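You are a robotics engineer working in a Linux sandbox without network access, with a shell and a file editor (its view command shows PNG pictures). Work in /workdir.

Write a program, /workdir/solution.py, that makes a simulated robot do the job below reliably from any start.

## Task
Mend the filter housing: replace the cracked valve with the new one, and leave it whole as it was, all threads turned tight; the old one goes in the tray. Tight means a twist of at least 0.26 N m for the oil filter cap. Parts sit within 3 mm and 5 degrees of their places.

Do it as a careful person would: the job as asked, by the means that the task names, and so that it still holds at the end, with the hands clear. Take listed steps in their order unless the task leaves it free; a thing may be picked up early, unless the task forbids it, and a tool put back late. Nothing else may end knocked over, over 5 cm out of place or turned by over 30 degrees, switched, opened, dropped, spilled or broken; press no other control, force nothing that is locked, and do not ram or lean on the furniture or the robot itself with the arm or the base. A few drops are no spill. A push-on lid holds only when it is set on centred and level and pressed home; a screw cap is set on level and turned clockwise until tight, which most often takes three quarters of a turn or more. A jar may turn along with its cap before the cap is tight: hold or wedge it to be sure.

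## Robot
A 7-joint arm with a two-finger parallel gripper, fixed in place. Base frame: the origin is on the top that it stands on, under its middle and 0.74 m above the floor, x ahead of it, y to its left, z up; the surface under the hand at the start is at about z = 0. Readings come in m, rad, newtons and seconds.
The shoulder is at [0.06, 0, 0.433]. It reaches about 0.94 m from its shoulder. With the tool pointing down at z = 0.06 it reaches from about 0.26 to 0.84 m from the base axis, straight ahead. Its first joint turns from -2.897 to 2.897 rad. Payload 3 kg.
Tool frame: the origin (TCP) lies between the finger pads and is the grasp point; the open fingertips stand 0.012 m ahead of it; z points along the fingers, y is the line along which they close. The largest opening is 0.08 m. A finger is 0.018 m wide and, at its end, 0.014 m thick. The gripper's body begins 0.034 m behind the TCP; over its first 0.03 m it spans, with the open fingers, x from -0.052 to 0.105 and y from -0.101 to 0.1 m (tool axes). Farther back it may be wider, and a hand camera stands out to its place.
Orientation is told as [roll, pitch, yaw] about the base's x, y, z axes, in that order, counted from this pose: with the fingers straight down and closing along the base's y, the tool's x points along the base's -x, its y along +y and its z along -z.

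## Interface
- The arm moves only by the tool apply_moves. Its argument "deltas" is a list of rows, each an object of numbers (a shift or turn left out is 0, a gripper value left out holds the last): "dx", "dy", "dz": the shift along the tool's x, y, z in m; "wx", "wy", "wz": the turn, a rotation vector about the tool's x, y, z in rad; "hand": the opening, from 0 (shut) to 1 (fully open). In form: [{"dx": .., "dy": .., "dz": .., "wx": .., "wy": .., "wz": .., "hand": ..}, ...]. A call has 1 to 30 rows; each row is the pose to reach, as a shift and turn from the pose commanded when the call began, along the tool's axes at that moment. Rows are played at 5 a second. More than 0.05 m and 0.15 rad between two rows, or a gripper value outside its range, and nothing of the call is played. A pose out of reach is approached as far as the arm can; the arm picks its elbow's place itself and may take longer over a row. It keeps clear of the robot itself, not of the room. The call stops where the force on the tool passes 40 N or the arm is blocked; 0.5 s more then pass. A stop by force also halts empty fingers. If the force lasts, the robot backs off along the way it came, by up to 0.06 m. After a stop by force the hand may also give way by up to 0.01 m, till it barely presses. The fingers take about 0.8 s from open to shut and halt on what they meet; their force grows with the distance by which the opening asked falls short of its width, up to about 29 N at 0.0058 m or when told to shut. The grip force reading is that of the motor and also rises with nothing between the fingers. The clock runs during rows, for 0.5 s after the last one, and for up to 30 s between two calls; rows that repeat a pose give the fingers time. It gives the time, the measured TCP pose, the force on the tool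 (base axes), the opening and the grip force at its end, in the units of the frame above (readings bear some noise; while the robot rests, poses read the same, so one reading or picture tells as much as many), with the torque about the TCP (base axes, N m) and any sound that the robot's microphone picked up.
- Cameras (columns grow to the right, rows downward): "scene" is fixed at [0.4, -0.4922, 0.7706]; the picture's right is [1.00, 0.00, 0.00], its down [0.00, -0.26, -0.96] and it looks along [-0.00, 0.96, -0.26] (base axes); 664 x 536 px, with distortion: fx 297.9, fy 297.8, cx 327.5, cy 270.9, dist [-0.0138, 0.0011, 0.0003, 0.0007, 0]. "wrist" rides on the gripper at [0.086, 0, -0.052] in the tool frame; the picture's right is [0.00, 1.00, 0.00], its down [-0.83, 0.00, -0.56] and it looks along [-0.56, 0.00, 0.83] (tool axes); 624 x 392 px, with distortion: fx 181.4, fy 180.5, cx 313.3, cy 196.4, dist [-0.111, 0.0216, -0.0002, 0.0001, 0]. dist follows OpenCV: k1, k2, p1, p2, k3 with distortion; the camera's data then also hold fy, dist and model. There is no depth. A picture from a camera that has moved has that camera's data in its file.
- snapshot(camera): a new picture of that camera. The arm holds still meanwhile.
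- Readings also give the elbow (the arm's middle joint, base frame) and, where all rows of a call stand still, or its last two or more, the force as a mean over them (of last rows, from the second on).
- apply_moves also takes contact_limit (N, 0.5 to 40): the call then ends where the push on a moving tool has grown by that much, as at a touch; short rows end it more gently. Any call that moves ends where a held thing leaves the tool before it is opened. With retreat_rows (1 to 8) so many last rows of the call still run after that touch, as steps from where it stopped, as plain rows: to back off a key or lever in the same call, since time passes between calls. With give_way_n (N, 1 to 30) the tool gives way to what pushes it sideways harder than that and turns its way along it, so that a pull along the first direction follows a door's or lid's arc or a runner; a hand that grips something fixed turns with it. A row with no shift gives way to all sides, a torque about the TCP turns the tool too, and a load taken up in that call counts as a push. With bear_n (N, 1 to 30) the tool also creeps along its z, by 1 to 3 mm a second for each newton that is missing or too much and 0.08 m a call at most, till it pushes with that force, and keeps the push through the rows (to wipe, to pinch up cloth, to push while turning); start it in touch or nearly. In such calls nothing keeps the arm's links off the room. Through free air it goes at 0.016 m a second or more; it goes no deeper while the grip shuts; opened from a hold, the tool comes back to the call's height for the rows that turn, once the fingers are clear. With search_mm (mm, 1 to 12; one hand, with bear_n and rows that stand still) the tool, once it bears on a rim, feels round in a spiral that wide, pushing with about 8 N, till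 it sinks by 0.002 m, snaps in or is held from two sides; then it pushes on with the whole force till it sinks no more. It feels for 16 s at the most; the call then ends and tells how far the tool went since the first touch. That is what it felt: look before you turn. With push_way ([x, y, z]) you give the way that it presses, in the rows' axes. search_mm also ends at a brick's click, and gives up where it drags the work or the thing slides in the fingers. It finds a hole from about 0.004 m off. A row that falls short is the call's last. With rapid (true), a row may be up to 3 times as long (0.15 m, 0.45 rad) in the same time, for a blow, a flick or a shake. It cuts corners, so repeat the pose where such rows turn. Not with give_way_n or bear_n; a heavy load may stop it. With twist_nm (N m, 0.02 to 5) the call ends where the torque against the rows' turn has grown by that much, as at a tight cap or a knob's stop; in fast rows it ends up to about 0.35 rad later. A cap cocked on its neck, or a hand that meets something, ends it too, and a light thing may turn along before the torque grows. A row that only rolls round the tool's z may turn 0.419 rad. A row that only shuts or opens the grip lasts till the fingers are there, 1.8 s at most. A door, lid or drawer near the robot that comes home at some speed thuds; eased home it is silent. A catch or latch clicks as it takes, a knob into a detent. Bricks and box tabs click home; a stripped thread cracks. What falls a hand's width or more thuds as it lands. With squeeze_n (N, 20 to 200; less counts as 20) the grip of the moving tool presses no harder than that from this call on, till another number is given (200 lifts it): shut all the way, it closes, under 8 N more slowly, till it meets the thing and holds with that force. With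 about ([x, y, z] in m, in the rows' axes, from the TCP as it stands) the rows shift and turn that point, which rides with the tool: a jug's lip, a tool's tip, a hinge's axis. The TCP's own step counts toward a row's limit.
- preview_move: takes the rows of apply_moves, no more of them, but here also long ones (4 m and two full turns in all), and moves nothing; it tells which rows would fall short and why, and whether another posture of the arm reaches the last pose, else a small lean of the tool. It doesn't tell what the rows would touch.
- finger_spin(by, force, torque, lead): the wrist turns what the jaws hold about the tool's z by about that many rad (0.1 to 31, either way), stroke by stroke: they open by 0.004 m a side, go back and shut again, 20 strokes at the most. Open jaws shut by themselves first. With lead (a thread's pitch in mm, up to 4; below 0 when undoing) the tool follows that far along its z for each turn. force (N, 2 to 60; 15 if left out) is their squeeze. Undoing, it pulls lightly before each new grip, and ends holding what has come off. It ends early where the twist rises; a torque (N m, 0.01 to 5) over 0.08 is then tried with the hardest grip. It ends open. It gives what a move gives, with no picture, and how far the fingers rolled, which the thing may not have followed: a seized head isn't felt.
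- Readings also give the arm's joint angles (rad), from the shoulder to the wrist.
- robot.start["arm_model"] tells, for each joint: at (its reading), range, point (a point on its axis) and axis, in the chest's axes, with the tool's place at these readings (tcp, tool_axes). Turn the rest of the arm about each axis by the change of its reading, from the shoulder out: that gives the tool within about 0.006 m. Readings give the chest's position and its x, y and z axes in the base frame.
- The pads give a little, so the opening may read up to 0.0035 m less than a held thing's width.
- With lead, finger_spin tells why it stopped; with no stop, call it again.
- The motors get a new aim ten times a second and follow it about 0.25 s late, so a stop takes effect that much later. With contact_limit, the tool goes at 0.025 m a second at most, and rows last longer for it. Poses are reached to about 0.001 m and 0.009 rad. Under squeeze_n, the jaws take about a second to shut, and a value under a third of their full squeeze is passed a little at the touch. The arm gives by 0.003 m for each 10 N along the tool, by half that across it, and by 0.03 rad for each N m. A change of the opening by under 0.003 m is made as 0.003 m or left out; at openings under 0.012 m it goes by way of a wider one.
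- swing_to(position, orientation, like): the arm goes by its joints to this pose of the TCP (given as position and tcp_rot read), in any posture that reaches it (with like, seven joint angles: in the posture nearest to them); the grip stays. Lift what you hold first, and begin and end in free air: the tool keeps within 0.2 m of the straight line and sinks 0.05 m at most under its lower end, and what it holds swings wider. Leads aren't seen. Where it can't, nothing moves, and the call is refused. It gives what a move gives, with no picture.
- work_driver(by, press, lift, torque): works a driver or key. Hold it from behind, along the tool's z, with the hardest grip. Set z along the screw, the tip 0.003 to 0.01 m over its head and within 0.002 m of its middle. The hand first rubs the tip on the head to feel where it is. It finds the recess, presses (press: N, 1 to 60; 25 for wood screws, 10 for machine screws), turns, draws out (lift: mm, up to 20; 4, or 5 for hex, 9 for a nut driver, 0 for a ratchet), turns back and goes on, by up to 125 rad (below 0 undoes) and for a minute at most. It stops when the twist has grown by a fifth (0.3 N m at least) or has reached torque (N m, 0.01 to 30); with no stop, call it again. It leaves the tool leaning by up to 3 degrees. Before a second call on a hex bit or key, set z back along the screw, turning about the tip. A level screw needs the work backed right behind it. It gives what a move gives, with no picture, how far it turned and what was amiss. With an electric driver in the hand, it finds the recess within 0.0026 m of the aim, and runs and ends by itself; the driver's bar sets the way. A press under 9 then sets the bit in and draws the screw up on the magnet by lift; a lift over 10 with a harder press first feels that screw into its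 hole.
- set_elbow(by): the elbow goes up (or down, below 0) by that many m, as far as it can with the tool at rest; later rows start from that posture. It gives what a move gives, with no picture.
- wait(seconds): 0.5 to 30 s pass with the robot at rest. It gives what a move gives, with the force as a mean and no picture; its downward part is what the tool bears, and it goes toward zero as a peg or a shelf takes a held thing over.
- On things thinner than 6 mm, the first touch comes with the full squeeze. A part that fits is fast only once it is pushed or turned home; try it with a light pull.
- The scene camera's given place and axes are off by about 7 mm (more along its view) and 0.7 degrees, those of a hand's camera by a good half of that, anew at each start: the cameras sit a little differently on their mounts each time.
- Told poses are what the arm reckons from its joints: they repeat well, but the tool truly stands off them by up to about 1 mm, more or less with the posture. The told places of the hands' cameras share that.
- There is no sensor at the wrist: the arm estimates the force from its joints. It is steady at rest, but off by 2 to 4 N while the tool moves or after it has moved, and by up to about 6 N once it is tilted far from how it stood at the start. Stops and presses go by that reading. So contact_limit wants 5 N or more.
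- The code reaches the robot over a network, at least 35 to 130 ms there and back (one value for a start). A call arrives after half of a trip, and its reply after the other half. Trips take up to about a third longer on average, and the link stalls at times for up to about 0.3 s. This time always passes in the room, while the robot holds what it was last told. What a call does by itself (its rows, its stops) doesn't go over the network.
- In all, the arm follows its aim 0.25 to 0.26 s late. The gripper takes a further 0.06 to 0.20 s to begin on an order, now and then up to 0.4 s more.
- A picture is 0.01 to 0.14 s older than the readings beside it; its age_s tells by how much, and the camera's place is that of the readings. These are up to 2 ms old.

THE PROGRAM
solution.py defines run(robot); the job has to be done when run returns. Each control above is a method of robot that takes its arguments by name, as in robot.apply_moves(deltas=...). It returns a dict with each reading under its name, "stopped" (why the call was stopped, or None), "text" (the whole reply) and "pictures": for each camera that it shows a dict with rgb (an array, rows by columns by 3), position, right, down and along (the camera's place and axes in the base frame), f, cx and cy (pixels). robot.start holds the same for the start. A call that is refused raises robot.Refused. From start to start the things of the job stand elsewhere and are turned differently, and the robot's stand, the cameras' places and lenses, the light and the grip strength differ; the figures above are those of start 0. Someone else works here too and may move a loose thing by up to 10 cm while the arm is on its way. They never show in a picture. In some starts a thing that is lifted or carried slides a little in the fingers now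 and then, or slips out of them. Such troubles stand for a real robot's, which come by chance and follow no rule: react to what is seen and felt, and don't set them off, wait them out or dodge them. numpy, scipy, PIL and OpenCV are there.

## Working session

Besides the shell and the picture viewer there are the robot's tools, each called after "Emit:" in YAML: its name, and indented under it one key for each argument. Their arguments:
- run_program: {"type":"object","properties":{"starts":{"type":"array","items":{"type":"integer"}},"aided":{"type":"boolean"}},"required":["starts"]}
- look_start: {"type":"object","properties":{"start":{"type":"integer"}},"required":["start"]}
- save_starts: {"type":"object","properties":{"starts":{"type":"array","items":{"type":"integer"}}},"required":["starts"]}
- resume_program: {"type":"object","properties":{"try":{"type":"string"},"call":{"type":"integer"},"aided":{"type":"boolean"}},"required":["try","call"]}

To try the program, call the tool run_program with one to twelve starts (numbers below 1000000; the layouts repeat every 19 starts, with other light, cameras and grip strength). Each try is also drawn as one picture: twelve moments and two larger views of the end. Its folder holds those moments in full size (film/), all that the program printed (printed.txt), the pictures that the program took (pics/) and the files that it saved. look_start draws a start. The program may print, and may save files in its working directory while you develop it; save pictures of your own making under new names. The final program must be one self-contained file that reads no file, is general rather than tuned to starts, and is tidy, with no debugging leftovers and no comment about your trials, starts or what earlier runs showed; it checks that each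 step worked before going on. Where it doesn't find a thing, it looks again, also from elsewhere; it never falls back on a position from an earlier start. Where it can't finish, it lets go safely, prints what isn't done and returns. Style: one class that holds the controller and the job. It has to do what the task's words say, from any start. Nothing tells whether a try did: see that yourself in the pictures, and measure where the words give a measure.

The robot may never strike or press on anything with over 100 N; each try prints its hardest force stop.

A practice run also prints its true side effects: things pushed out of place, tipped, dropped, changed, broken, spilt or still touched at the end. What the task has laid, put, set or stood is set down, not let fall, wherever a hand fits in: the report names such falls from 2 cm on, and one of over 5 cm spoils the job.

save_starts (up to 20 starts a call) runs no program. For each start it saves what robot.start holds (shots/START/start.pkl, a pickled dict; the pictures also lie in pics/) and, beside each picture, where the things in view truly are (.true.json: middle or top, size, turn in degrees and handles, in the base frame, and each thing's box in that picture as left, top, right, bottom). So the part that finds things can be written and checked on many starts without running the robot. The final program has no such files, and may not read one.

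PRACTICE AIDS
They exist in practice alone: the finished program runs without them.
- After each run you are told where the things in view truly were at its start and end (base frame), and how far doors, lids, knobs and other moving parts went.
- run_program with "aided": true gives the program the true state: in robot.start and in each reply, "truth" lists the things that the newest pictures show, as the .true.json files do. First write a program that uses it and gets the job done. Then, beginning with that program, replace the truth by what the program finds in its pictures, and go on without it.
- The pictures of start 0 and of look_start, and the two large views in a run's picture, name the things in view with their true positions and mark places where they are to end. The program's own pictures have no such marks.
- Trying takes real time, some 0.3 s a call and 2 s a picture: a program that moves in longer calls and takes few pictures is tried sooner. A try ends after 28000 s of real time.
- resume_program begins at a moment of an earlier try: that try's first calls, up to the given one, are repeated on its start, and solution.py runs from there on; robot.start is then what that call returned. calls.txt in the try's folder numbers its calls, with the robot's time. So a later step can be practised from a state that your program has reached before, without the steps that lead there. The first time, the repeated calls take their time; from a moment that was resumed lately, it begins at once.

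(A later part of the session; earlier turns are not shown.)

```bash
cd /workdir && cat dev/job.py | head -520
```

```text
# ---------------------------------------------------------------- the job

class Trouble(Exception):
    """A step didn't go as it should."""


class NoRoom(Trouble):
    """No pose was found in which the hand is clear of everything."""


class FilterMender:
    PITCH = 0.003
    HEX_GRIP = 0.1135
    ELEMENT_GRIP = 0.078
    VALVE_GRASP = grasp_at(0.085, 0, -70, 0.005)
    GIVE = 0.0003
    LOOKOUTS = (((0.14, 0.02, 0.32, -90), (0.14, 0.04, 0.33, 90)), ((0.0, -0.1, 0.3, 0), (0.26, -0.04, 0.3, 0)),
                ((-0.05, -0.12, 0.3, 90), (0.2, 0.12, 0.33, 0)))

    def __init__(self, robot):
        self.robot = robot
        self.reply = robot.start
        self.frame = np.eye(4)
        self.mount = np.eye(4)
        self.aim = self.tool
        self.held = self.grasp = self.held_gap = self.lost = None
        self.ruled_out, self.reserved = [], []
        self.arm = SimpleNamespace(tool=self.tool, **{name: np.array(robot.start['arm_model'][name])
                                                      for name in ('at', 'range', 'point', 'axis')})
        self.arm.point += robot.start['chest position']
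        self.shoulder, elbow, wrist = self.arm.point[[1, 3, 5]]
        self.arm_length = np.linalg.norm(elbow - self.shoulder) + np.linalg.norm(wrist - elbow)
        self.roll_range = np.degrees(self.arm.range[6])

        def thing(name, solids, **more):
            return SimpleNamespace(name=name, solids=solids, pose=None, yaw=0, **more)

        self.tray = thing('tray', TRAY, pattern=TRAY_PATTERN)
        self.holder = thing('holder', HOLDER, pattern=HOLDER_PATTERN)
        self.leaflet = thing('leaflet', LEAFLET, pattern=LEAFLET_PATTERN)
        self.cap = thing('cap', CAP, seat=shift(z=0.048), length=0.116, girth=0.068, rests=((0.0145, 0.039), (0.085, 0.0335)),
                         slant=grasp_at(0.08, 0, -45, 0.005), width=0.024, opening=0.045, tones=[DARK],
                         standing=standing_pattern(0.036, 0.1), lying=lying_pattern(0.05, 0.035, 'dark'))
        self.element = thing('element', ELEMENT, seat=shift(z=0.046), length=0.092, girth=0.054, rests=((0, 0.027), (0.092, 0.027)),
                             slant=grasp_at(0.07, 0, -45, 0.004), width=0.053, opening=0.08, tones=[DARK, BROWN],
                             standing=standing_pattern(0.027, 0.092), lying=lying_pattern(0.046, 0.027, 'dark', 'brown'))
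        valve = dict(seat=shift(z=0.028), length=0.1, girth=0.018, rests=((0.016, 0.016), (0.098, 0.009)),
                     slant=self.VALVE_GRASP, opening=0.04, standing=None)
        self.old = thing('old valve', VALVE, tones=[BROWN_ON_RED, BROWN, BROWN_ON_DARK], lying=valve_pattern('brown'), **valve)
        self.new = thing('new valve', VALVE, tones=[WHITE], lying=valve_pattern('white'), **valve)
        self.things = [self.tray, self.holder, self.leaflet, self.cap, self.element, self.old, self.new]

    # ------------------------------------------------------------ readings

    @property
    def tool(self):
        pose = shift(*self.reply['position'])
        pose[:3, :3] = Rotation.from_euler('xyz', self.reply['tcp_rot']).as_matrix()
        return np.linalg.inv(self.frame) @ pose @ DOWN

    @property
    def gap(self):
        return self.reply['finger_gap']

    @property
    def load(self):
        """Where the held part is."""
        return self.tool @ np.linalg.inv(self.grasp)

    def set_frame(self, frame):
        self.aim = np.linalg.inv(frame) @ self.frame @ self.aim
        self.frame = frame

    # ------------------------------------------------------------ moves

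    def play(self, poses, hand=None, **options):
        """Send the tool through poses; tells whether it was stopped on the way."""
        for first in range(0, len(poses), 23):
            rows = []
            for pose in poses[first:first + 23]:
                step = np.linalg.inv(self.aim) @ pose
                numbers = np.r_[step[:3, 3], Rotation.from_matrix(step[:3, :3]).as_rotvec()]
                rows.append(dict(zip(('dx', 'dy', 'dz', 'wx', 'wy', 'wz'), numbers.tolist())))
                if hand is not None:
                    rows[-1]['hand'] = hand
            self.reply = self.robot.apply_moves(deltas=rows, **options)
            stopped, short = self.reply['stopped'], 'out of reach' in self.reply['text']
            self.aim = self.tool if stopped or short else pose
            if 'bear_n' in options:
                self.aim = shift(z=-self.GIVE * max(self.reply['contact_force'][2], 0)) @ self.tool
            self.check_hold()
            if stopped:
                return True
            if short and (np.array(apart(self.tool, pose)) > (0.005, 3)).any():
                self.ruled_out.append(poses[-1])
                raise Trouble('a pose was out of reach')
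        return False

    def check_hold(self):
        if self.held and self.gap < self.held_gap - min(0.005, 0.6 * self.held_gap):
            self.lost, self.held = (self.held, self.load), None
            self.lost[0].pose = None
            raise Trouble(f'the {self.lost[0].name} slipped out of the fingers')

    def easy_yaw(self, pose):
        """The hand's yaw at which the wrist is in the middle of its range."""
        return heading(pose[:3, 3] - moved(np.linalg.inv(self.frame), self.shoulder)) - self.roll_range.mean()

    def attitude(self, pose):
        """A tool pose's yaw, counted the way that the wrist can turn, and its lean."""
        *_, sine, cosine = Rotation.from_matrix((pose @ DOWN)[:3, :3]).as_quat()
        middle = self.easy_yaw(pose)
        yaw = middle + (2 * heading((cosine, sine)) - middle + 180) % 360 - 180
        return yaw, Rotation.from_matrix((turn('z', -yaw) @ pose @ DOWN)[:3, :3]).as_rotvec()

    def path(self, start, goal, step, angle=0.13):
        (yaw, lean), (goal_yaw, goal_lean) = self.attitude(start), self.attitude(goal)
        way = goal[:3, 3] - start[:3, 3]
        swing = np.radians(abs(goal_yaw - yaw)) + np.linalg.norm(goal_lean - lean)
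        count = int(np.ceil(max(np.linalg.norm(way) / step, swing / angle, 1)))
        return [shift(*start[:3, 3] + share * way) @ turn('z', yaw + share * (goal_yaw - yaw))
                @ twist(lean + share * (goal_lean - lean)) @ DOWN for share in np.arange(1, count + 1) / count]

    def move(self, goal, step=0.035):
        """A straight move through free air; on the way down it ends at a light touch."""
        careful = {'contact_limit': 14} if goal[2, 3] < self.tool[2, 3] - 0.003 else {}
        stopped = self.play(self.path(self.tool, goal, 0.005 if careful else step) + [goal], **careful)
        self.aim = self.tool
        if stopped:
            self.ruled_out.append(goal)
            raise Trouble('the arm was stopped: ' + self.reply['stopped'])

    def pose_at(self, angles):
        """The tool's pose at the given joint angles."""
        pose = np.linalg.inv(self.frame)
        for point, axis, change in zip(self.arm.point, self.arm.axis, angles - self.arm.at):
            pose = pose @ shift(*point) @ twist(axis * change) @ shift(*-point)
        return pose @ self.arm.tool

    def posture(self, pose):
        """Joint angles that reach a pose with the elbow upright and the wrist not wound up."""
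        outward = np.radians(heading(moved(self.frame, pose[:3, 3]) - self.shoulder))
        roll = np.radians(self.roll_range.mean() + self.easy_yaw(pose) - self.attitude(pose)[0])
        plain = np.clip([outward, 0.5, 0, 2.0, 0, 0.7, roll], *self.arm.range.T)

        def misses(angles):
            step = np.linalg.inv(pose) @ self.pose_at(angles)
            return np.r_[step[:3, 3], 0.3 * Rotation.from_matrix(step[:3, :3]).as_rotvec(),
                         (angles - plain) * [0.001, 0.001, 0.02, 0.001, 0.006, 0.001, 0.001]]

        return least_squares(misses, plain, bounds=self.arm.range.T, xtol=1e-3).x

    def route(self, start, goal, fineness=1):
        """Joint angles and poses in short stages from a posture to a pose, all at that pose's height."""
        end = self.posture(goal)
        stages = np.linspace(start, end, fineness * int(np.abs(end - start)[:6].max() / 0.4 + 1) + 1)
        return [(angles, at_height(goal[2, 3], self.pose_at(angles))) for angles in stages[:-1]] + [(end, goal)]

    def swing(self, goal):
        """Go across to a pose by the joints, so as to arrive in the upright posture."""
        for angles, pose in self.route(np.array(self.reply['joint angles']), goal)[1:]:
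            told = self.frame @ pose
            try:
                self.reply = self.robot.swing_to(position=told[:3, 3].tolist(), like=angles.tolist(),
                                                 orientation=Rotation.from_matrix((told @ DOWN)[:3, :3]).as_euler('xyz').tolist())
            except self.robot.Refused:
                self.move(pose, 0.02)
            self.aim = self.tool
            self.check_hold()
            if self.reply['stopped']:
                raise Trouble('the arm was stopped: ' + self.reply['stopped'])

    def rise(self, by, step=0.02):
        self.move(shift(z=by) @ self.tool, step)

    def travel(self, goal, opening=None):
        """Go up as far as is needed to clear everything, swing across, and go down to the goal."""
        solids, gap = self.obstacles(self.held), max(self.gap, opening or 0)
        load = self.held and moved(np.linalg.inv(self.grasp), np.vstack([s.corners for s in self.held.solids]))
        margin = 0.018 if self.held else 0.03
        for _ in range(3):
            start = self.tool
            for height in np.arange(min(max(start[2, 3], goal[2, 3]), 0.4), 0.42, 0.012):
                higher = height > start[2, 3] + 0.002
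                angles = self.posture(at_height(height, start)) if higher else np.array(self.reply['joint angles'])
                if all(self.clearance(pose, gap, solids, load, floor=margin, leeway=1) > margin
                       for _, pose in self.route(angles, at_height(height, goal), 12)):
                    break
            if not higher:
                break
            self.move(at_height(height, start), 0.02)
        self.swing(at_height(height, goal))
        if opening is not None and abs(opening - self.gap) > 0.002:
            self.set_fingers(opening)
        if height > goal[2, 3] + 0.002:
            self.move(goal)

    def feel(self, goal, step=0.001):
        """Go to the goal gently; tells whether something was touched on the way."""
        return self.play(self.path(self.aim, goal, step), contact_limit=6)

    def press(self, force, search=None, rock=0.0):
        """Push straight down till the tool sinks no more.

        It may first feel round for an opening (search, in mm), or rock the part round a small circle.
        """
        options = {'search_mm': search} if search else {}
        circle = [shift(rock * np.cos(angle), rock * np.sin(angle)) for angle in np.linspace(0, 2 * np.pi, 9)]
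        for _ in range(8):
            before = self.tool[2, 3]
            self.play([step @ self.aim for step in circle] + [self.aim], bear_n=force, push_way=(-self.aim[2, :3]).tolist(), **options)
            if search or self.tool[2, 3] > before - 0.0005:
                return

    def set_fingers(self, opening, squeeze=200):
        for count in range(5):
            before = self.gap
            self.play([self.aim], opening / 0.08, squeeze_n=squeeze)
            if abs(self.gap - opening) < 0.001 or (count and abs(self.gap - before) < 0.0004):
                return

    def shut_on(self, part, grasp, width, squeeze=200):
        """Shut the fingers; tells whether they hold something as wide as the part."""
        self.set_fingers(0, squeeze)
        if not -0.0028 < self.gap - width < 0.0015:
            return False
        self.held, self.grasp, self.held_gap = part, grasp, self.gap
        return True

    def let_go(self, opening):
        if self.held:
            self.held.pose, self.held = self.load, None
        self.set_fingers(min(opening, 0.08))

    def probe(self, highest, lowest):
        """Feel with shut fingers for the top of what stands on the housing's axis, and stay on it."""
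        self.travel(hand_at(0, 0, highest + 0.02, 60), 0)
        self.feel(hand_at(0, 0, lowest + 0.012, 60))
        return self.tool[2, 3] - 0.0125

    # ------------------------------------------------------------ room and reach

    def obstacles(self, *but):
        solids = HOUSING + placed(STAND, np.linalg.inv(self.frame))
        for thing in self.things:
            if thing.pose is not None and not any(thing is other for other in but):
                solids = solids + placed(thing.solids, thing.pose)
        return solids

    def wrist(self, pose):
        """The way from the shoulder to the wrist joint, and balls (middles, radii) that cover the links around it."""
        shoulder = moved(np.linalg.inv(self.frame), self.shoulder)
        flange = moved(pose, [0, 0, -0.21])
        forearm = unit(flange - (shoulder + 0.35 * (flange - shoulder) * [1, 1, 0] + [0, 0, 0.25]))
        side = unit(np.cross(forearm, pose[:3, 2]))
        joint = flange - 0.088 * np.cross(pose[:3, 2], side)
        middles = [moved(pose, [0, 0, -0.14]), flange, moved(pose, [0, 0, -0.25]), joint, joint + 0.08 * side,
                   joint + 0.07 * side - 0.1 * forearm, joint - 0.2 * forearm]
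        return joint - shoulder, np.array(middles), np.array([0.05, 0.06, 0.05, 0.06, 0.05, 0.055, 0.07])

    def within_reach(self, pose):
        spare_roll = np.ptp(self.roll_range) / 2 - abs(self.attitude(pose)[0] - self.easy_yaw(pose))
        out = self.wrist(pose)[0]
        failed = any(np.linalg.norm(pose[:2, 3] - other[:2, 3]) < 0.025 and apart(pose, other)[1] < 8
                     for other in self.ruled_out)
        return not failed and spare_roll > 15 and np.hypot(*out[:2]) > 0.225 and np.linalg.norm(out) < self.arm_length - 0.009

    def clearance(self, pose, opening, solids, load=None, floor=0.001, leeway=3):
        """The room around the hand; below zero where it would touch.  That around the fingers counts leeway times."""
        fingers, palm = moved(pose, finger_points(opening)), moved(pose, PALM)
        if load is not None:
            palm = np.r_[palm, moved(pose, load)]
        if fingers[:, 2].min() < floor:
            return -1.0
        _, middles, radii = self.wrist(pose)
        near = [s for s in solids if (s.planes @ pose[:, 3]).max() < 0.2]
        return min(leeway * distance(fingers, near).min(), distance(palm, near).min(), palm[:, 2].min(),
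                   (np.minimum(distance(middles, solids), middles[:, 2]) - radii).min())

    def room_at(self, pose, opening, solids):
        """The room for the hand at a pose; it counts as less where the arm would be folded up tight."""
        if not self.within_reach(pose):
            return -1.0
        return min(self.clearance(pose, opening, solids), 0.003 + (np.hypot(*self.wrist(pose)[0][:2]) - 0.225) / 4)

    @staticmethod
    def choose(options, room, enough, least, what, check=lambda option: True):
        """Of the options that pass the check, the first with enough room, else the roomiest."""
        tight = []
        for option in options:
            found = room(option)
            if found >= enough and check(option):
                return option
            if least < found < enough:
                tight.append((found, option))
        for _, option in sorted(tight, key=lambda pair: -pair[0]):
            if check(option):
                return option
        raise NoRoom(f'there is no room {what}')

    # ------------------------------------------------------------ seeing

    def picture(self, camera='wrist'):
        view = read_picture(self.robot.snapshot(camera=camera)['pictures'][camera], camera == 'wrist')
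        view.pose = np.linalg.inv(self.frame) @ view.told @ (self.mount if view.on_hand else np.eye(4))
        return view

    def picture_from(self, pose, opening=None):
        self.travel(pose, opening)
        return self.picture()

    def housing_guesses(self, view, centre, half, step):
        grid = plan_grid(centre, half, step)
        found = match([view], grid, HOUSING_PATTERN, np.arange(0, 360, 1000 * step), placed(ROBOT, np.linalg.inv(self.frame)))
        return peaks(grid, *found, 2, 0.12)

    def calibrate(self, overview):
        """Fit the housing's place and the camera's true seat on the hand to views from all round."""
        views = [overview]
        for pose in (hand_at(0, 0, 0.22, 90), hand_at(0.1, 0, 0.22, 0), hand_at(0, -0.02, 0.22, -90),
                     hand_at(0.14, 0.02, 0.31, -90)):
            self.move(pose)
            views.append(self.picture())

        def corrected(numbers):
            return self.frame @ shift(*numbers[:2]) @ twist([0, 0, numbers[2]]), nudge(numbers[3:])

        def model(numbers, view):
            frame, mount = corrected(numbers)
            return np.eye(4), np.linalg.inv(frame) @ view.told @ mount

        screens = placed(CAP, self.cap.seat) + [PIPE, box((0.046, 0.128), (-0.037, 0.037), (0, 0.0545))]
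        numbers, share = fit_outlines(views, [([PLATE], (-0.34, -0.33, -0.33)), ([COOLER_TOP], (0.34, 0.33, 0.33))], model,
                                      np.array([0.01, 0.01, 0.05, 0.005, 0.005, 0.007, 0.008, 0.008, 0.008]),
                                      (14, 10, 7, 5, 4, 3, 2), screens)
        if share < 0.6:
            return False
        frame, self.mount = corrected(numbers)
        self.set_frame(frame)
        for view in views:
            view.pose = np.linalg.inv(self.frame) @ view.told @ self.mount
        for part in (self.cap, self.element, self.old):
            part.pose = part.seat
        self.find_furniture(views)
        self.find_part(self.new, views)
        return True

    def screens(self, *but):
        """What is tall enough to hide things."""
        return [s for s in self.obstacles(*but) + placed(ROBOT[2:], np.linalg.inv(self.frame)) if s.corners[:, 2].max() > 0.04]

    def backdrop(self, part, height):
        """What a part, with its middle at a height, doesn't stand out against."""
        if part is self.new:
            return [] if self.leaflet.pose is None else placed(LEAFLET, self.leaflet.pose @ shift(y=0.012))
        if part is self.old and height > 0.025:
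            return []
        return self.obstacles(part, self.leaflet, self.tray, self.new)

    def find_furniture(self, views):
        grid = plan_grid((0.12, 0.05), 0.42, 0.004)
        screens = self.screens(self.leaflet)
        for thing, yaws, least in ((self.leaflet, range(0, 360, 2), 0.9), (self.tray, range(0, 180, 2), 0.45),
                                   (self.holder, range(0, 180, 3), 0.45)):
            score, pose = peaks(grid, *match(views, grid, thing.pattern, yaws, screens), 1, 0)[0]
            if score > least:
                thing.pose = pose

    def find_tray(self, view):
        """Follow the tray, in case it has been pushed aside."""
        grid = plan_grid(self.tray.pose[:3, 3], 0.24, 0.003)
        yaws = heading(self.tray.pose[:3, 0]) + np.arange(-90, 90, 2)
        score, pose = peaks(grid, *match([view], grid, TRAY_PATTERN, yaws, self.screens()), 1, 0)[0]
        if score > 0.4:
            self.tray.pose = pose

    def tray_holds_valve(self, view):
        self.find_tray(view)
        grid = plan_grid(self.tray.pose[:3, 3], 0.2, 0.002)
        x, y, _ = np.moveaxis(moved(np.linalg.inv(self.tray.pose), grid), -1, 0)
        brown = looks(view, grid, 0.013, self.screens())['brown'][band(0.075, 0.05, -1, 0)(x, y)]
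        return np.nansum(brown) * 0.002 ** 2 > 3e-4

    def resting(self, part, flat):
        """The pose of a part that lies on its side, with its middle at a place and heading on the table."""
        low = [s for s in self.obstacles(part) if s.corners[:, 2].max() < 0.01]

        def height(along, radius):
            rim = moved(flat, [(along - part.length / 2, y, 0.001) for y in (-0.004, 0, 0.004)])
            return radius + max([0] + [s.corners[:, 2].max() for s in low if distance(rim, [s]).min() < 0])

        foot, head = part.rests
        slope = np.degrees(np.arctan2(height(*foot) - height(*head), head[0] - foot[0]))
        return flat @ shift(foot[0] - part.length / 2, 0, height(*foot)) @ turn('y', 90 + slope) @ shift(z=-foot[0])

    def fit_part(self, part, views, pose, reaches, aloft=False):
        """Adjust a part's place and heading, if aloft also its height and lean, till its outline fits.

        Gives the share of the outline that fits, and the pose.
        """
        middle = moved(pose, [0, 0, part.length / 2])
        free = np.eye(6)[[0, 1, 2, 3, 4, 5] if aloft else [0, 1, 5] if on_its_side(pose) else [0, 1]]
        screens, backdrop = self.screens(part), self.backdrop(part, middle[2])

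        def place(numbers):
            return shift(*middle) @ nudge(numbers @ free) @ shift(*-middle) @ pose

        numbers, share = max((fit_outlines(views, [(part.solids, tone)], lambda numbers, view: (place(numbers), view.pose),
                                           free @ [0.005, 0.005, 0.008, 0.15, 0.15, 0.1], reaches, screens, backdrop)
                              for tone in part.tones), key=lambda fit: fit[1])
        return share, place(numbers)

    def still_there(self, part, views):
        """Whether a part is seen where it was; its pose is refined if so."""
        share, pose = self.fit_part(part, views, part.pose, (4, 3, 2))
        if share < 0.55 or np.linalg.norm(moved(pose, AXIS) - moved(part.pose, AXIS), axis=1).max() > 0.005:
            return False
        part.pose = pose
        return True

    def guesses(self, part, views, pattern, yaws, lift=0.0):
        """The places and headings at which a pattern, lifted off the table by so much, matches best."""
        grid = plan_grid((0.1, 0.0), 0.38, 0.0025)
        pattern = [(look, height + lift, *rest) for look, height, *rest in pattern]
        scores, turns = match(views, grid, pattern, yaws, () if lift else self.screens(part))
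        scores[distance(grid + [0, 0, 0.012 + 1.2 * lift], self.obstacles(part)) < 0.003] = -np.inf
        return [flat for score, flat in peaks(grid, scores, turns, 2 if lift else 4, 0.04) if score > 0.45]

    def sightings(self, part, views):
        """The poses that a loose part may have, each with the share of its outline that is seen there.

        It may stand or lie on the table, hang askew on what stands in the housing, or lie across the housing.
        """
        if part.standing:
            for flat in self.guesses(part, views, part.standing, [0]):
                yield self.fit_part(part, views, flat @ turn('z', part.yaw), (6, 4, 2))
        for flat in self.guesses(part, views, part.lying, range(0, 360, 6)):
            share, pose = max((self.fit_part(part, views, self.resting(part, flat @ turn('z', way)), (6, 4, 2)) for way in (0, 180)),
                              key=lambda fit: fit[0])
            yield share, self.resting(part, shift(*moved(pose, [0, 0, part.length / 2])[:2]) @ turn('z', heading(pose[:3, 2])))
        if len(views) < 4:
            return
        if part.standing:
            for lean, way in [(0, 0), *product([20], range(0, 360, 60))]:
                hung = shift(z=0.125) @ turn('z', way) @ turn('y', lean) @ turn('z', part.yaw - way)
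                yield self.fit_part(part, views, hung, (14, 10, 6, 4, 3, 2), aloft=True)
            return
        for lift in (0.052, 0.035, 0.018):
            for flat in self.guesses(part, views, part.lying, range(0, 360, 6), lift):
                yield max((self.fit_part(part, views, shift(z=lift) @ self.resting(part, flat @ turn('z', way)), (8, 6, 4, 3, 2), True)
                           for way in (0, 180)), key=lambda fit: fit[0])

    def find_part(self, part, views):
        """Look for a loose part all over the table; tells whether it was found."""
        best = 0.55
        for share, pose in self.sightings(part, views):
            if share > best:
                best, part.pose = share, pose
            if best > 0.7:
                break
        return best > 0.55

    def survey(self, spots):
        """Pictures from above, taken at those of the spots (place and yaw) that are within reach."""
        poses = sorted((hand_at(*spot) for spot in spots), key=lambda pose: abs(self.attitude(pose)[0] - self.attitude(self.tool)[0]))
        return [self.picture_from(pose) for pose in poses if self.within_reach(pose)]

    def take_stock(self):
        """Look over the table from above and follow whatever has been moved."""
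        views = self.survey(self.LOOKOUTS[0])
        self.find_furniture(views)
        for part in (self.cap, self.element, self.new):
            if part.pose is not None and part is not self.held and not self.on_housing(part):
                self.still_there(part, views) or self.find_part(part, views)
        return views

    def look_for(self, part, last_held=None):
        """Look for a part from above, and again from elsewhere till it is seen.

        One that was last held over the housing may have dropped back onto it, which is found by touch.
        """
        part.pose = None
        views = self.take_stock()
        if self.find_part(part, views):
            return
        views += self.survey(self.LOOKOUTS[1])
        if self.find_part(part, views):
            return
        if last_held is not None and np.hypot(*last_held[:2, 3]) < 0.03:
            top = part.seat[2, 3] + part.length
            height = self.probe(last_held[2, 3] + part.length + 0.005, top - 0.006)
            self.rise(0.02)
            if height > top - 0.003:
                part.pose = shift(z=height - top) @ part.seat @ turn('z', part.yaw)
                return
        if not self.find_part(part, views + self.survey(self.LOOKOUTS[2])):
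            raise Trouble(f'the {part.name} was not found')

    # ------------------------------------------------------------ handling

    def take(self, part, plan):
        """Pick a loose part up; plan(part) gives the grasp, the opening and the width to expect."""
        misses = 0
        for _ in range(8):
            just_found = part.pose is None
            if just_found:
                self.look_for(part)
            try:
                grasp, opening, width = plan(part)
            except NoRoom:
                if not self.make_room(part, plan):
                    raise
                continue
            if not self.still_there(part, [self.picture_from(self.above(part, grasp, 0.085), opening)]) and not just_found:
                part.pose = None
                continue
            goal = part.pose @ grasp
            self.move(self.above(part, grasp, 0.025))
```

```bash
cd /workdir && sed -n '520,1054p' dev/job.py
```

```text
            self.move(self.above(part, grasp, 0.025))
            if self.feel(self.above(part, grasp, 0.004), 0.002) or self.feel(goal):
                self.rise(0.0012)
            if self.tool[2, 3] < goal[2, 3] + 0.004 and self.shut_on(part, grasp, width):
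                return
            self.let_go(opening)
            self.move(self.above(part, grasp, 0.05))
            self.ruled_out.append(goal)
            misses += 1
            if part is self.cap and not on_its_side(part.pose):
                part.pose = part.pose @ turn('z', -15 * misses * (-1) ** misses)
                part.yaw = heading(part.pose[:3, 0])
        raise Trouble(f'the {part.name} could not be gripped')

    @staticmethod
    def above(part, grasp, by):
        """The hand's pose on its way to a grasp: straight above a lying part, along the axis of an upright one."""
        return shift(z=by) @ part.pose @ grasp if on_its_side(part.pose) else part.pose @ shift(z=by) @ grasp

    def make_room(self, part, plan):
        """Stand the cap or element elsewhere if it is in the way of a grasp; tells whether one was."""
        parked = [(other, other.pose) for other in (self.element, self.cap)
                  if other is not part and other.pose is not None and other.pose[2, 3] < 0.01 and not on_its_side(other.pose)]
        if not parked or len(self.reserved) > 3:
            return False
        try:
            for other, _ in parked:
                other.pose = None
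            grasp, opening, _ = plan(part)
        finally:
            for other, pose in parked:
                other.pose = pose
        self.reserved.append(part.pose @ grasp)
        blocking = [other for other, pose in parked if self.clearance(part.pose @ grasp, opening, placed(other.solids, pose)) < 0.006]
        for other in blocking:
            self.take(other, self.top_grasp)
            self.park()
        return bool(blocking)

    def set_down(self, pose, opening):
        """Carry the held part to a pose and lower it till it rests."""
        part, goal = self.held, pose @ self.grasp
        self.travel(shift(z=0.02) @ goal)
        if not self.feel(shift(z=0.006) @ goal, 0.002) and not self.feel(shift(z=-0.012) @ goal):
            raise Trouble(f'nothing was felt under the {part.name}')
        self.let_go(opening)
        part.pose = pose
        self.rise(0.04)

    def top_grasp(self, part):
        """A roomy grasp from above on the cap's hexagon or on the element, with its opening and width."""
        solids, pose = self.obstacles(part), part.pose
        if on_its_side(pose):
            raise Trouble(f'the {part.name} has toppled')
        along, pitch = (self.HEX_GRIP, 60) if part is self.cap else (self.ELEMENT_GRIP, 15)
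        yaws = sorted(range(0, 360, pitch), key=lambda yaw: abs(self.attitude(pose @ grasp_at(along, yaw))[0] - self.easy_yaw(pose)))
        grasps = [grasp_at(along + 0.0001 * abs(tilt), yaw, tilt) for tilt in (0, 15, -15, 28, -28, 40, -40) for yaw in yaws]
        return self.choose(grasps, lambda grasp: self.room_at(pose @ grasp, part.opening, solids), 0.012, 0.002,
                           f'to grip the {part.name}'), part.opening, part.width

    def parking_spot(self, part, grasp):
        """Where the cap or element can stand, clear of the places where the hand has yet to handle a valve."""
        solids, corners = self.obstacles(part), np.vstack([s.corners for s in part.solids])
        hands = []
        if not self.on_housing(self.new):
            valves = [self.seat_pose(self.old, self.VALVE_GRASP), self.lying_pose(self.old, self.VALVE_GRASP, self.tray_spots())]
            hands = self.reserved + [pose @ self.VALVE_GRASP for pose in valves + [self.new.pose] if pose is not None]

        def room(spot):
            free, body = distance(moved(spot, corners), solids).min(), placed(part.solids, spot)
            for hand in hands:
                if free > 0.003:
                    free = min(free, self.clearance(hand, 0.04, body, floor=-1))
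            return min(free, hand_room(turned(spot))) if free > 0.003 else -1

        def hand_room(pose):
            return min(self.room_at(pose @ grasp, 0.08, solids), 0.013)

        def turned(spot):
            return max((spot @ turn('z', yaw - self.attitude(grasp)[0]) for yaw in (0, 45, 90, 135, -45, -90, 180, -135)),
                       key=hand_room)

        return turned(self.choose(PARKING, room, 0.013, 0.003, f'to put the {part.name} down',
                                  lambda spot: self.leaves_room(part, spot)))

    def leaves_room(self, part, pose):
        """Whether what has yet to come off the housing can be put down once a part is at a pose."""
        before, part.pose = part.pose, pose
        try:
            if self.on_housing(self.old):
                if self.on_housing(self.cap):
                    self.parking_spot(self.cap, grasp_at(self.HEX_GRIP))
                elif self.on_housing(self.element):
                    self.parking_spot(self.element, grasp_at(self.ELEMENT_GRIP))
            return True
        except NoRoom:
            return False
        finally:
            part.pose = before

    def park(self):
        part = self.held
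        self.set_down(self.parking_spot(part, self.grasp), self.held_gap + 0.024)
        part.yaw = heading(part.pose[:3, 0])

    def seat_pose(self, part, grasp):
        """A part's seated pose, turned so that the hand has room."""
        solids = self.obstacles(part, self.held, *filter(self.on_housing, self.things))
        poses = [part.seat @ turn('z', yaw - self.attitude(grasp)[0]) for yaw in (90, 75, 105, 60, 120, 30, 0, -30, -60, -90, 150, 180)]
        if part is self.cap:
            poses = [part.seat @ turn('z', yaw) for yaw in (0, 180, 60, -60, 120, -120)]
        return self.choose(poses, lambda pose: self.room_at(pose @ grasp, part.opening, solids), 0.012, 0.004, 'to work at the seat')

    @staticmethod
    def deepest(pose, grasps, opening, width, floor=0.0012):
        """Those grasps on a lying valve that reach deep enough with the fingertips above the floor."""
        for grasp in grasps:
            back = max((floor - moved(pose @ grasp, finger_points(opening))[:, 2].min()) / -(pose @ grasp)[2, 2], 0.002)
            if back < 0.0085:
                yield grasp @ shift(z=-back), opening, width

    def roomy_grasp(self, part, options, least):
        solids = self.obstacles(part) + placed(part.solids[1:2], part.pose)
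        return self.choose(options, lambda option: self.room_at(part.pose @ option[0], option[1], solids), 0.012, least,
                           f'to grip the {part.name}')

    def any_grasp(self, part, at_a_pinch=True):
        """A way to pick up a lying part: across its body; a valve also by its flange's faces, beside or above the tube."""
        if part.solids is not VALVE:
            return self.roomy_grasp(part, [(grasp_at(share * part.length, around, -90, part.girth / 2 - 0.026, spin), 0.08, part.girth)
                                           for around, share, spin in product((0, 15, -15, 30, -30), (0.5, 0.4, 0.65), (0, 180))], 0)
        options = []
        for opening, arounds in ((0.034, [0]), (0.028, [0]), (0.027, [10, -10, 18, -18])):
            grasps = (grasp_at(along, around, tilt, 0, spin) for along, around, tilt, spin in product(
                (0.05, 0.04, 0.065, 0.033, 0.085), arounds, (-90, -75, -105, -60, -120), (0, 180)))
            options += self.deepest(part.pose, grasps, opening, part.girth)
        pinches = list(product((0, 15, -15, 30, -30, 45, -45), (90, 270)))
        lowest = moved(part.pose, [0, 0, 0.016])[2] - 0.013
        options += self.deepest(part.pose, (grasp_at(0.016, around, -90, 0, spin) @ shift(x=side) for around, spin in pinches
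                                            for side in (0.0192, -0.0192)), 0.016, 0.004, lowest)
        try:
            return self.roomy_grasp(part, options, 0.003)
        except NoRoom:
            if not at_a_pinch:
                raise
        options += [(grasp_at(0.016, around, -90, 0.0225, spin), 0.018, 0.004) for around, spin in pinches]
        return self.roomy_grasp(part, options, -0.004)

    def slanting_grasp(self, part, least=0.005):
        """The grasp near a lying part's head that also suits it upright; the element is alike at both ends."""
        if part is self.element:
            part.pose = max(part.pose, part.pose @ shift(z=part.length) @ turn('x', 180),
                            key=lambda pose: self.room_at(pose @ part.slant, 0.08, self.obstacles(part)))
        if part.solids is not VALVE:
            return self.roomy_grasp(part, [(part.slant, 0.08, part.girth)], least)
        return self.roomy_grasp(part, [option for opening in (0.036, 0.029) for option in self.deepest(
            part.pose, (grasp_at(0.085, 0, tilt) for tilt in (-70, -75)), opening, part.girth)], least)

    def tray_spots(self):
        if self.tray.pose is None:
            raise Trouble('the tray was not found')
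        return [self.tray.pose @ turn('z', yaw) @ shift(x, 0) for x in (0, -0.01) for yaw in (180, 0, 150, 330, 210, 30, 90, 270)]

    def lying_pose(self, part, grasp, spots):
        """A part's pose at the first of the spots (place and heading) where it and the hand have room."""
        solids = self.obstacles(part, self.held)
        walls = [s for s in solids if s.corners[:, 2].max() > 0.005]
        corners = np.vstack([s.corners for s in part.solids])

        def room(pose):
            free = distance(moved(pose, corners), walls).min()
            for hand in [grasp] if part is self.old else [grasp, part.slant]:
                if free > 0.002:
                    free = min(free, self.room_at(shift(z=0.005) @ pose @ hand, min(2 * part.girth, 0.08), solids))
            return free

        return self.choose((self.resting(part, spot) for spot in spots), room, 0.012, 0.002, f'to lay the {part.name} down',
                           lambda pose: part is not self.new or self.leaves_room(part, pose))

    def place_in_tray(self):
        """Carry the old valve over the tray, see that the tray is still there, and give the valve's pose in it."""
        for _ in range(4):
            before = self.tray.pose
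            self.find_tray(self.picture_from(shift(z=0.12) @ self.lying_pose(self.old, self.grasp, self.tray_spots()) @ self.grasp))
            if apart(self.tray.pose, before)[0] < 0.012:
                break
        return self.lying_pose(self.old, self.grasp, self.tray_spots())

    def lay_down(self):
        """Lay the held part down: the old valve in the tray, any other where its slanting grasp has room."""
        part = self.held
        self.grasp = turn('z', 180 - heading(-self.grasp[:3, 2])) @ self.grasp
        self.set_down(self.place_in_tray() if part is self.old else self.lying_pose(part, self.grasp, BENCH), self.held_gap + 0.014)

    def lay_handy(self, part, at_a_pinch=True):
        """Lay a part where it can be taken with its slanting grasp, unless it lies so already."""
        if part.pose is None:
            self.look_for(part)
        with suppress(NoRoom):
            self.slanting_grasp(part, 0.008)
            return
        self.take(part, partial(self.any_grasp, at_a_pinch=at_a_pinch))
        self.rise(0.03)
        self.lay_down()

    def stand_up(self, part):
        """See to it that the loose cap or element stands on the table."""
        if part.pose is None:
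            self.look_for(part)
        if on_its_side(part.pose):
            self.lay_handy(part)
            self.take(part, self.slanting_grasp)
            self.park()
        elif part.pose[2, 3] > 0.01:
            self.take(part, self.top_grasp)
            self.move(self.above(part, self.grasp, 0.025), 0.004)
            self.park()

    def push_home(self, part):
        """Check by touch that a part is down on its seat, and push it with the fingertips if it isn't."""
        top = part.seat[2, 3] + part.length
        height = self.probe(top + 0.025, top - 0.006)
        if height > top + 0.0012:
            self.press(28)
            self.rise(0.01)
            height = self.probe(height + 0.002, top - 0.006)
        self.rise(0.02)
        if abs(height - top) > 0.002:
            part.pose = shift(z=height - top) @ part.seat if height > top else None
            raise Trouble(f'the {part.name} is not down on its seat')
        part.pose = part.seat

    def lift_clear(self):
        """Lift the held cap or element straight up off the housing."""
        self.rise(max(0.156 - self.load[2, 3], 0), 0.012)

    def raised(self, part, pose=None):
        """How far a part is above its seat, at a pose or as it is held."""
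        return (self.load if pose is None else pose)[2, 3] - part.seat[2, 3]

    @staticmethod
    def on_housing(part):
        return part.pose is not None and np.linalg.norm(moved(part.pose, AXIS)[:, :2], axis=1).max() < 0.01

    # ------------------------------------------------------------ the cap's thread

    def grip_cap(self, height, way, squeeze=200):
        """Grip the cap on the housing by a pair of flats, with the wrist wound back for half a turn that way."""
        wanted = self.easy_yaw(np.eye(4)) - 15 - 90 * way
        for more in (0, 15, 30, 45):
            flats = heading(self.cap.pose[:3, 0]) + more
            grasp = grasp_at(self.HEX_GRIP, 60 * round((wanted - flats) / 60))
            goal = shift(z=height) @ turn('z', flats) @ grasp
            if np.linalg.norm(self.tool[:3, 3] - goal[:3, 3]) > 0.005:
                self.travel(shift(z=0.03) @ goal, self.cap.opening)
            self.move(goal)
            if self.shut_on(self.cap, grasp, self.cap.width, squeeze):
                return
            self.let_go(self.cap.opening)
        raise Trouble('the cap could not be gripped')

    def screw(self, degrees, pace, **options):
        """Turn the held cap along its thread, so many degrees a row; above zero undoes it."""
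        angles = np.linspace(0, degrees, int(np.ceil(abs(degrees) / pace)) + 1)[1:]
        return self.play([shift(z=angle / 360 * self.PITCH) @ turn('z', angle) @ self.aim
                          for angle in np.r_[angles, degrees]], **options)

    def unscrew_cap(self, height):
        """Undo the cap half a turn at a time, till it follows a light pull."""
        for stroke in range(14):
            self.grip_cap(height, 1)
            start, gentle = self.tool, 12 * (stroke == 0)
            if (gentle and self.screw(gentle, 2)) or self.screw(180 - gentle, 7.4):
                raise Trouble('the cap does not turn')
            middle, before = (start[:2, 3] + self.tool[:2, 3]) / 2, self.tool[2, 3]
            height += before - start[2, 3]
            self.play([shift(z=0.003) @ self.aim] * 3)
            if self.tool[2, 3] > before + 0.0018:
                return
            self.play([shift(z=-0.003) @ self.aim])
            self.let_go(self.cap.opening)
            self.set_frame(self.frame @ shift(*np.clip(middle, -0.002, 0.002)))
        raise Trouble('the cap does not come off')

    def screw_cap_down(self, height):
        """Do the cap up half a turn at a time; a light grip slips before the thread can strip."""
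        home = self.cap.seat[2, 3]
        for _ in range(14):
            self.grip_cap(height, -1, 22)
            start = self.tool
            self.play([shift(z=-0.001) @ self.aim])
            stiff = self.screw(-180, 4 if height < home + 0.003 else 7.4, twist_nm=0.45)
            height += self.tool[2, 3] - start[2, 3]
            tight = stiff and self.tighten()
            self.let_go(self.cap.opening)
            if tight:
                return
        raise Trouble('the cap does not get tight')

    def tighten(self):
        """Turn on in small steps; tells whether the cap came to its stop, where its flats prise the fingers apart."""
        on_flats = min(self.gap, self.held_gap)
        for _ in range(14):
            self.screw(-2, 2)
            if self.reply['wrist_torque'][2] > 1.0 or self.gap > on_flats + 0.0006:
                return True
        return False

    # ------------------------------------------------------------ steps

    def find_housing(self):
        self.set_frame(np.eye(4))
        self.rise(max(0.36 - self.tool[2, 3], 0))
        start = self.tool
        for camera, swing in (('scene', 0), ('wrist', 0), ('wrist', 90), ('wrist', -90)):
            self.set_frame(np.eye(4))
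            if swing:
                self.move(hand_at(*start[:3, 3], self.easy_yaw(start) + swing))
            for score, guess in self.housing_guesses(self.picture(camera), start[:3, 3], 0.6, 0.006):
                self.set_frame(guess)
                overview = hand_at(0.14, 0.04, 0.33, 90)
                if score < 1.5 or not self.within_reach(overview):
                    continue
                self.move(overview)
                view = self.picture()
                score, guess = self.housing_guesses(view, (0, 0), 0.3, 0.004)[0]
                if score > 2.0:
                    self.set_frame(self.frame @ guess)
                    if self.calibrate(view):
                        return
        raise Trouble('the housing was not found')

    def lay_out_valve(self):
        """Lay the new valve handy while the table is free; if the hand has no room for that yet, keep a place for it."""
        try:
            self.lay_handy(self.new, at_a_pinch=False)
        except NoRoom:
            if self.held:
                raise
            self.reserved.append(self.lying_pose(self.new, self.VALVE_GRASP, BENCH) @ self.VALVE_GRASP)

    def remove_cap(self):
        if self.on_housing(self.cap):
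            self.unscrew_cap(self.cap.pose[2, 3])
            self.lift_clear()
            self.park()
        self.stand_up(self.cap)

    def draw_element_off(self):
        """Pull the held element off the valve; pressing it sideways jams the valve in its seat."""
        seated = shift(z=self.element.seat[2, 3] - self.load[2, 3]) @ self.aim
        for aside in (0.005, -0.006, 0.008, -0.009):
            for lift in np.arange(self.aim[2, 3] - seated[2, 3], 0.108, 0.012):
                self.play(self.path(self.aim, shift(z=lift) @ seated @ shift(y=aside * (1 + 4 * lift)), 0.006))
                if 'heard: pop' in self.reply['text']:
                    break
            else:
                return
            self.play([shift(z=lift) @ seated] * 2)
            self.press(28)
        raise Trouble('the valve keeps coming out with the element')

    def remove_element(self):
        part = self.element
        if self.on_housing(part):
            grasp = self.top_grasp(part)[0]
            goal = part.pose @ grasp
            self.travel(shift(z=0.04) @ goal, part.opening)
            if self.feel(goal, 0.002) or not self.shut_on(part, grasp, part.width):
                raise Trouble('the element could not be gripped')
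            self.draw_element_off()
            self.park()
        self.stand_up(part)

    def pull_valve(self, valve):
        goal = shift(z=self.raised(valve, valve.pose)) @ self.seat_pose(valve, self.VALVE_GRASP) @ self.VALVE_GRASP
        self.travel(shift(z=0.04) @ goal, valve.opening)
        if self.feel(goal, 0.002) or not self.shut_on(valve, self.VALVE_GRASP, valve.girth):
            raise Trouble(f'the {valve.name} could not be gripped')
        self.rise(0.018, 0.002)
        self.rise(0.03)

    def remove_valve(self):
        valve = self.old
        if self.on_housing(valve):
            self.pull_valve(valve)
            self.lay_down()
            if self.tray_holds_valve(self.picture()):
                return
        for _ in range(3):
            if self.tray_holds_valve(self.picture_from(hand_at(0.2, -0.08, 0.3, 0))):
                return
            valve.pose = None
            self.take(valve, self.any_grasp)
            self.rise(0.03)
            self.lay_down()
        raise Trouble('the old valve is not in the tray')

    def fit_valve(self):
        valve = self.new
        if self.on_housing(valve):
            self.pull_valve(valve)
            self.lay_down()
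        self.lay_handy(valve)
        self.take(valve, self.slanting_grasp)
        self.rise(0.04)
        goal = self.seat_pose(valve, self.grasp) @ self.grasp
        self.travel(shift(z=0.045) @ goal)
        self.feel(shift(z=0.02) @ goal, 0.002) or self.feel(goal)
        if self.raised(valve) > 0.012:
            self.press(12, 6)
            self.play([shift(z=self.aim[2, 3] - goal[2, 3]) @ goal] * 2)
        self.press(25)
        if self.raised(valve) > 0.001:
            self.press(28, rock=0.002)
        if self.raised(valve) > 0.011:
            raise Trouble('the new valve did not go into its seat')
        self.let_go(valve.opening)
        self.rise(0.04)
        self.push_home(valve)

    def fit_element(self):
        part = self.element
        if self.on_housing(part) and self.raised(part, part.pose) > 0.02:
            self.remove_element()
        if not self.on_housing(part):
            self.stand_up(part)
            self.take(part, self.top_grasp)
            goal = self.seat_pose(part, self.grasp) @ self.grasp
            self.travel(shift(z=0.098) @ goal)
            self.feel(shift(z=0.087) @ goal, 0.002) or self.feel(shift(z=0.07) @ goal)
            if self.raised(part) > 0.08:
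                self.press(20, 6)
            self.press(28)
            if self.raised(part) > 0.025:
                raise Trouble('the element did not go over the valve')
            self.let_go(part.opening)
            self.rise(0.04)
        self.push_home(part)

    def hang_cap(self):
        """Lower the cap over the element till it rests on its thread."""
        cap = self.cap
        self.stand_up(cap)
        self.take(cap, self.top_grasp)
        goal = self.seat_pose(cap, self.grasp) @ self.grasp
        self.travel(shift(z=0.107) @ goal)
        if self.feel(shift(z=0.095) @ goal, 0.002) or self.feel(shift(z=0.08) @ goal):
            self.press(8, 6)
        for _ in range(3):
            if self.raised(cap) > 0.025:
                self.feel(shift(z=0.02 - self.raised(cap)) @ self.aim, 0.002)
        self.feel(shift(z=-self.raised(cap)) @ self.aim)
        if self.raised(cap) > 0.011:
            self.press(8, 3)
        if self.raised(cap) > 0.025:
            raise Trouble('the cap did not go over the element')
        self.let_go(cap.opening)
        self.rise(0.03)

    def fit_cap(self):
        cap = self.cap
        top = cap.seat[2, 3] + cap.length
        if self.on_housing(cap) and self.raised(cap, cap.pose) > 0.025:
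            self.remove_cap()
        if not self.on_housing(cap):
            self.hang_cap()
        height = self.probe(top + 0.025, top - 0.004)
        self.rise(0.01)
        if height < top + 0.012:
            self.screw_cap_down(height - cap.length)
            self.rise(0.03)
            height = self.probe(top + 0.012, top - 0.004)
            self.rise(0.02)
        if height > top + 0.002:
            self.unscrew_cap(height - cap.length)
            raise Trouble('the cap did not go down its thread')

    def recover(self):
        """Put down whatever is held, get the hand clear, and take stock."""
        if not self.held:
            self.let_go(max(self.gap, 0.03))
            self.rise(max(0.3 - self.tool[2, 3], 0.02))
        elif self.grasp[2, 2] > -0.6:
            self.rise(0.04)
            self.lay_down()
        else:
            if np.hypot(*self.load[:2, 3]) < 0.02:
                self.lift_clear()
            self.park()
        if self.lost:
            part, last_held = self.lost
            if part is self.cap:
                part.yaw = heading(last_held[:3, 0])
            self.look_for(part, last_held)
            self.lost = None
        elif self.cap.pose is not None:
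            self.take_stock()

    def attempt(self, step):
        """Try a step a few times; tells whether it got done."""
        for count in range(5):
            try:
                if count:
                    self.recover()
                step()
                return True
            except (Trouble, self.robot.Refused) as trouble:
                print(f'{step.__name__}: {trouble}')
        return False

    def withdraw(self):
        """Set down anything that is still held, at the worst on what lies below it, and lift the hand clear."""
        with suppress(Trouble, self.robot.Refused):
            if self.held:
                self.recover()
        with suppress(Trouble, self.robot.Refused):
            if self.held:
                self.feel(shift(z=-self.tool[2, 3]) @ self.aim, 0.002)
        with suppress(Trouble, self.robot.Refused):
            self.let_go(self.gap + 0.015)
            self.rise(0.06)

    def run(self):
        steps = [self.find_housing, self.lay_out_valve, self.remove_cap, self.remove_element, self.remove_valve,
                 self.fit_valve, self.fit_element, self.fit_cap]
        while steps and self.attempt(steps[0]):
            steps.pop(0)
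        self.withdraw()
        if steps:
            print('Not done:', ', '.join(step.__name__.replace('_', ' ') for step in steps))


def run(robot):
    FilterMender(robot).run()
```

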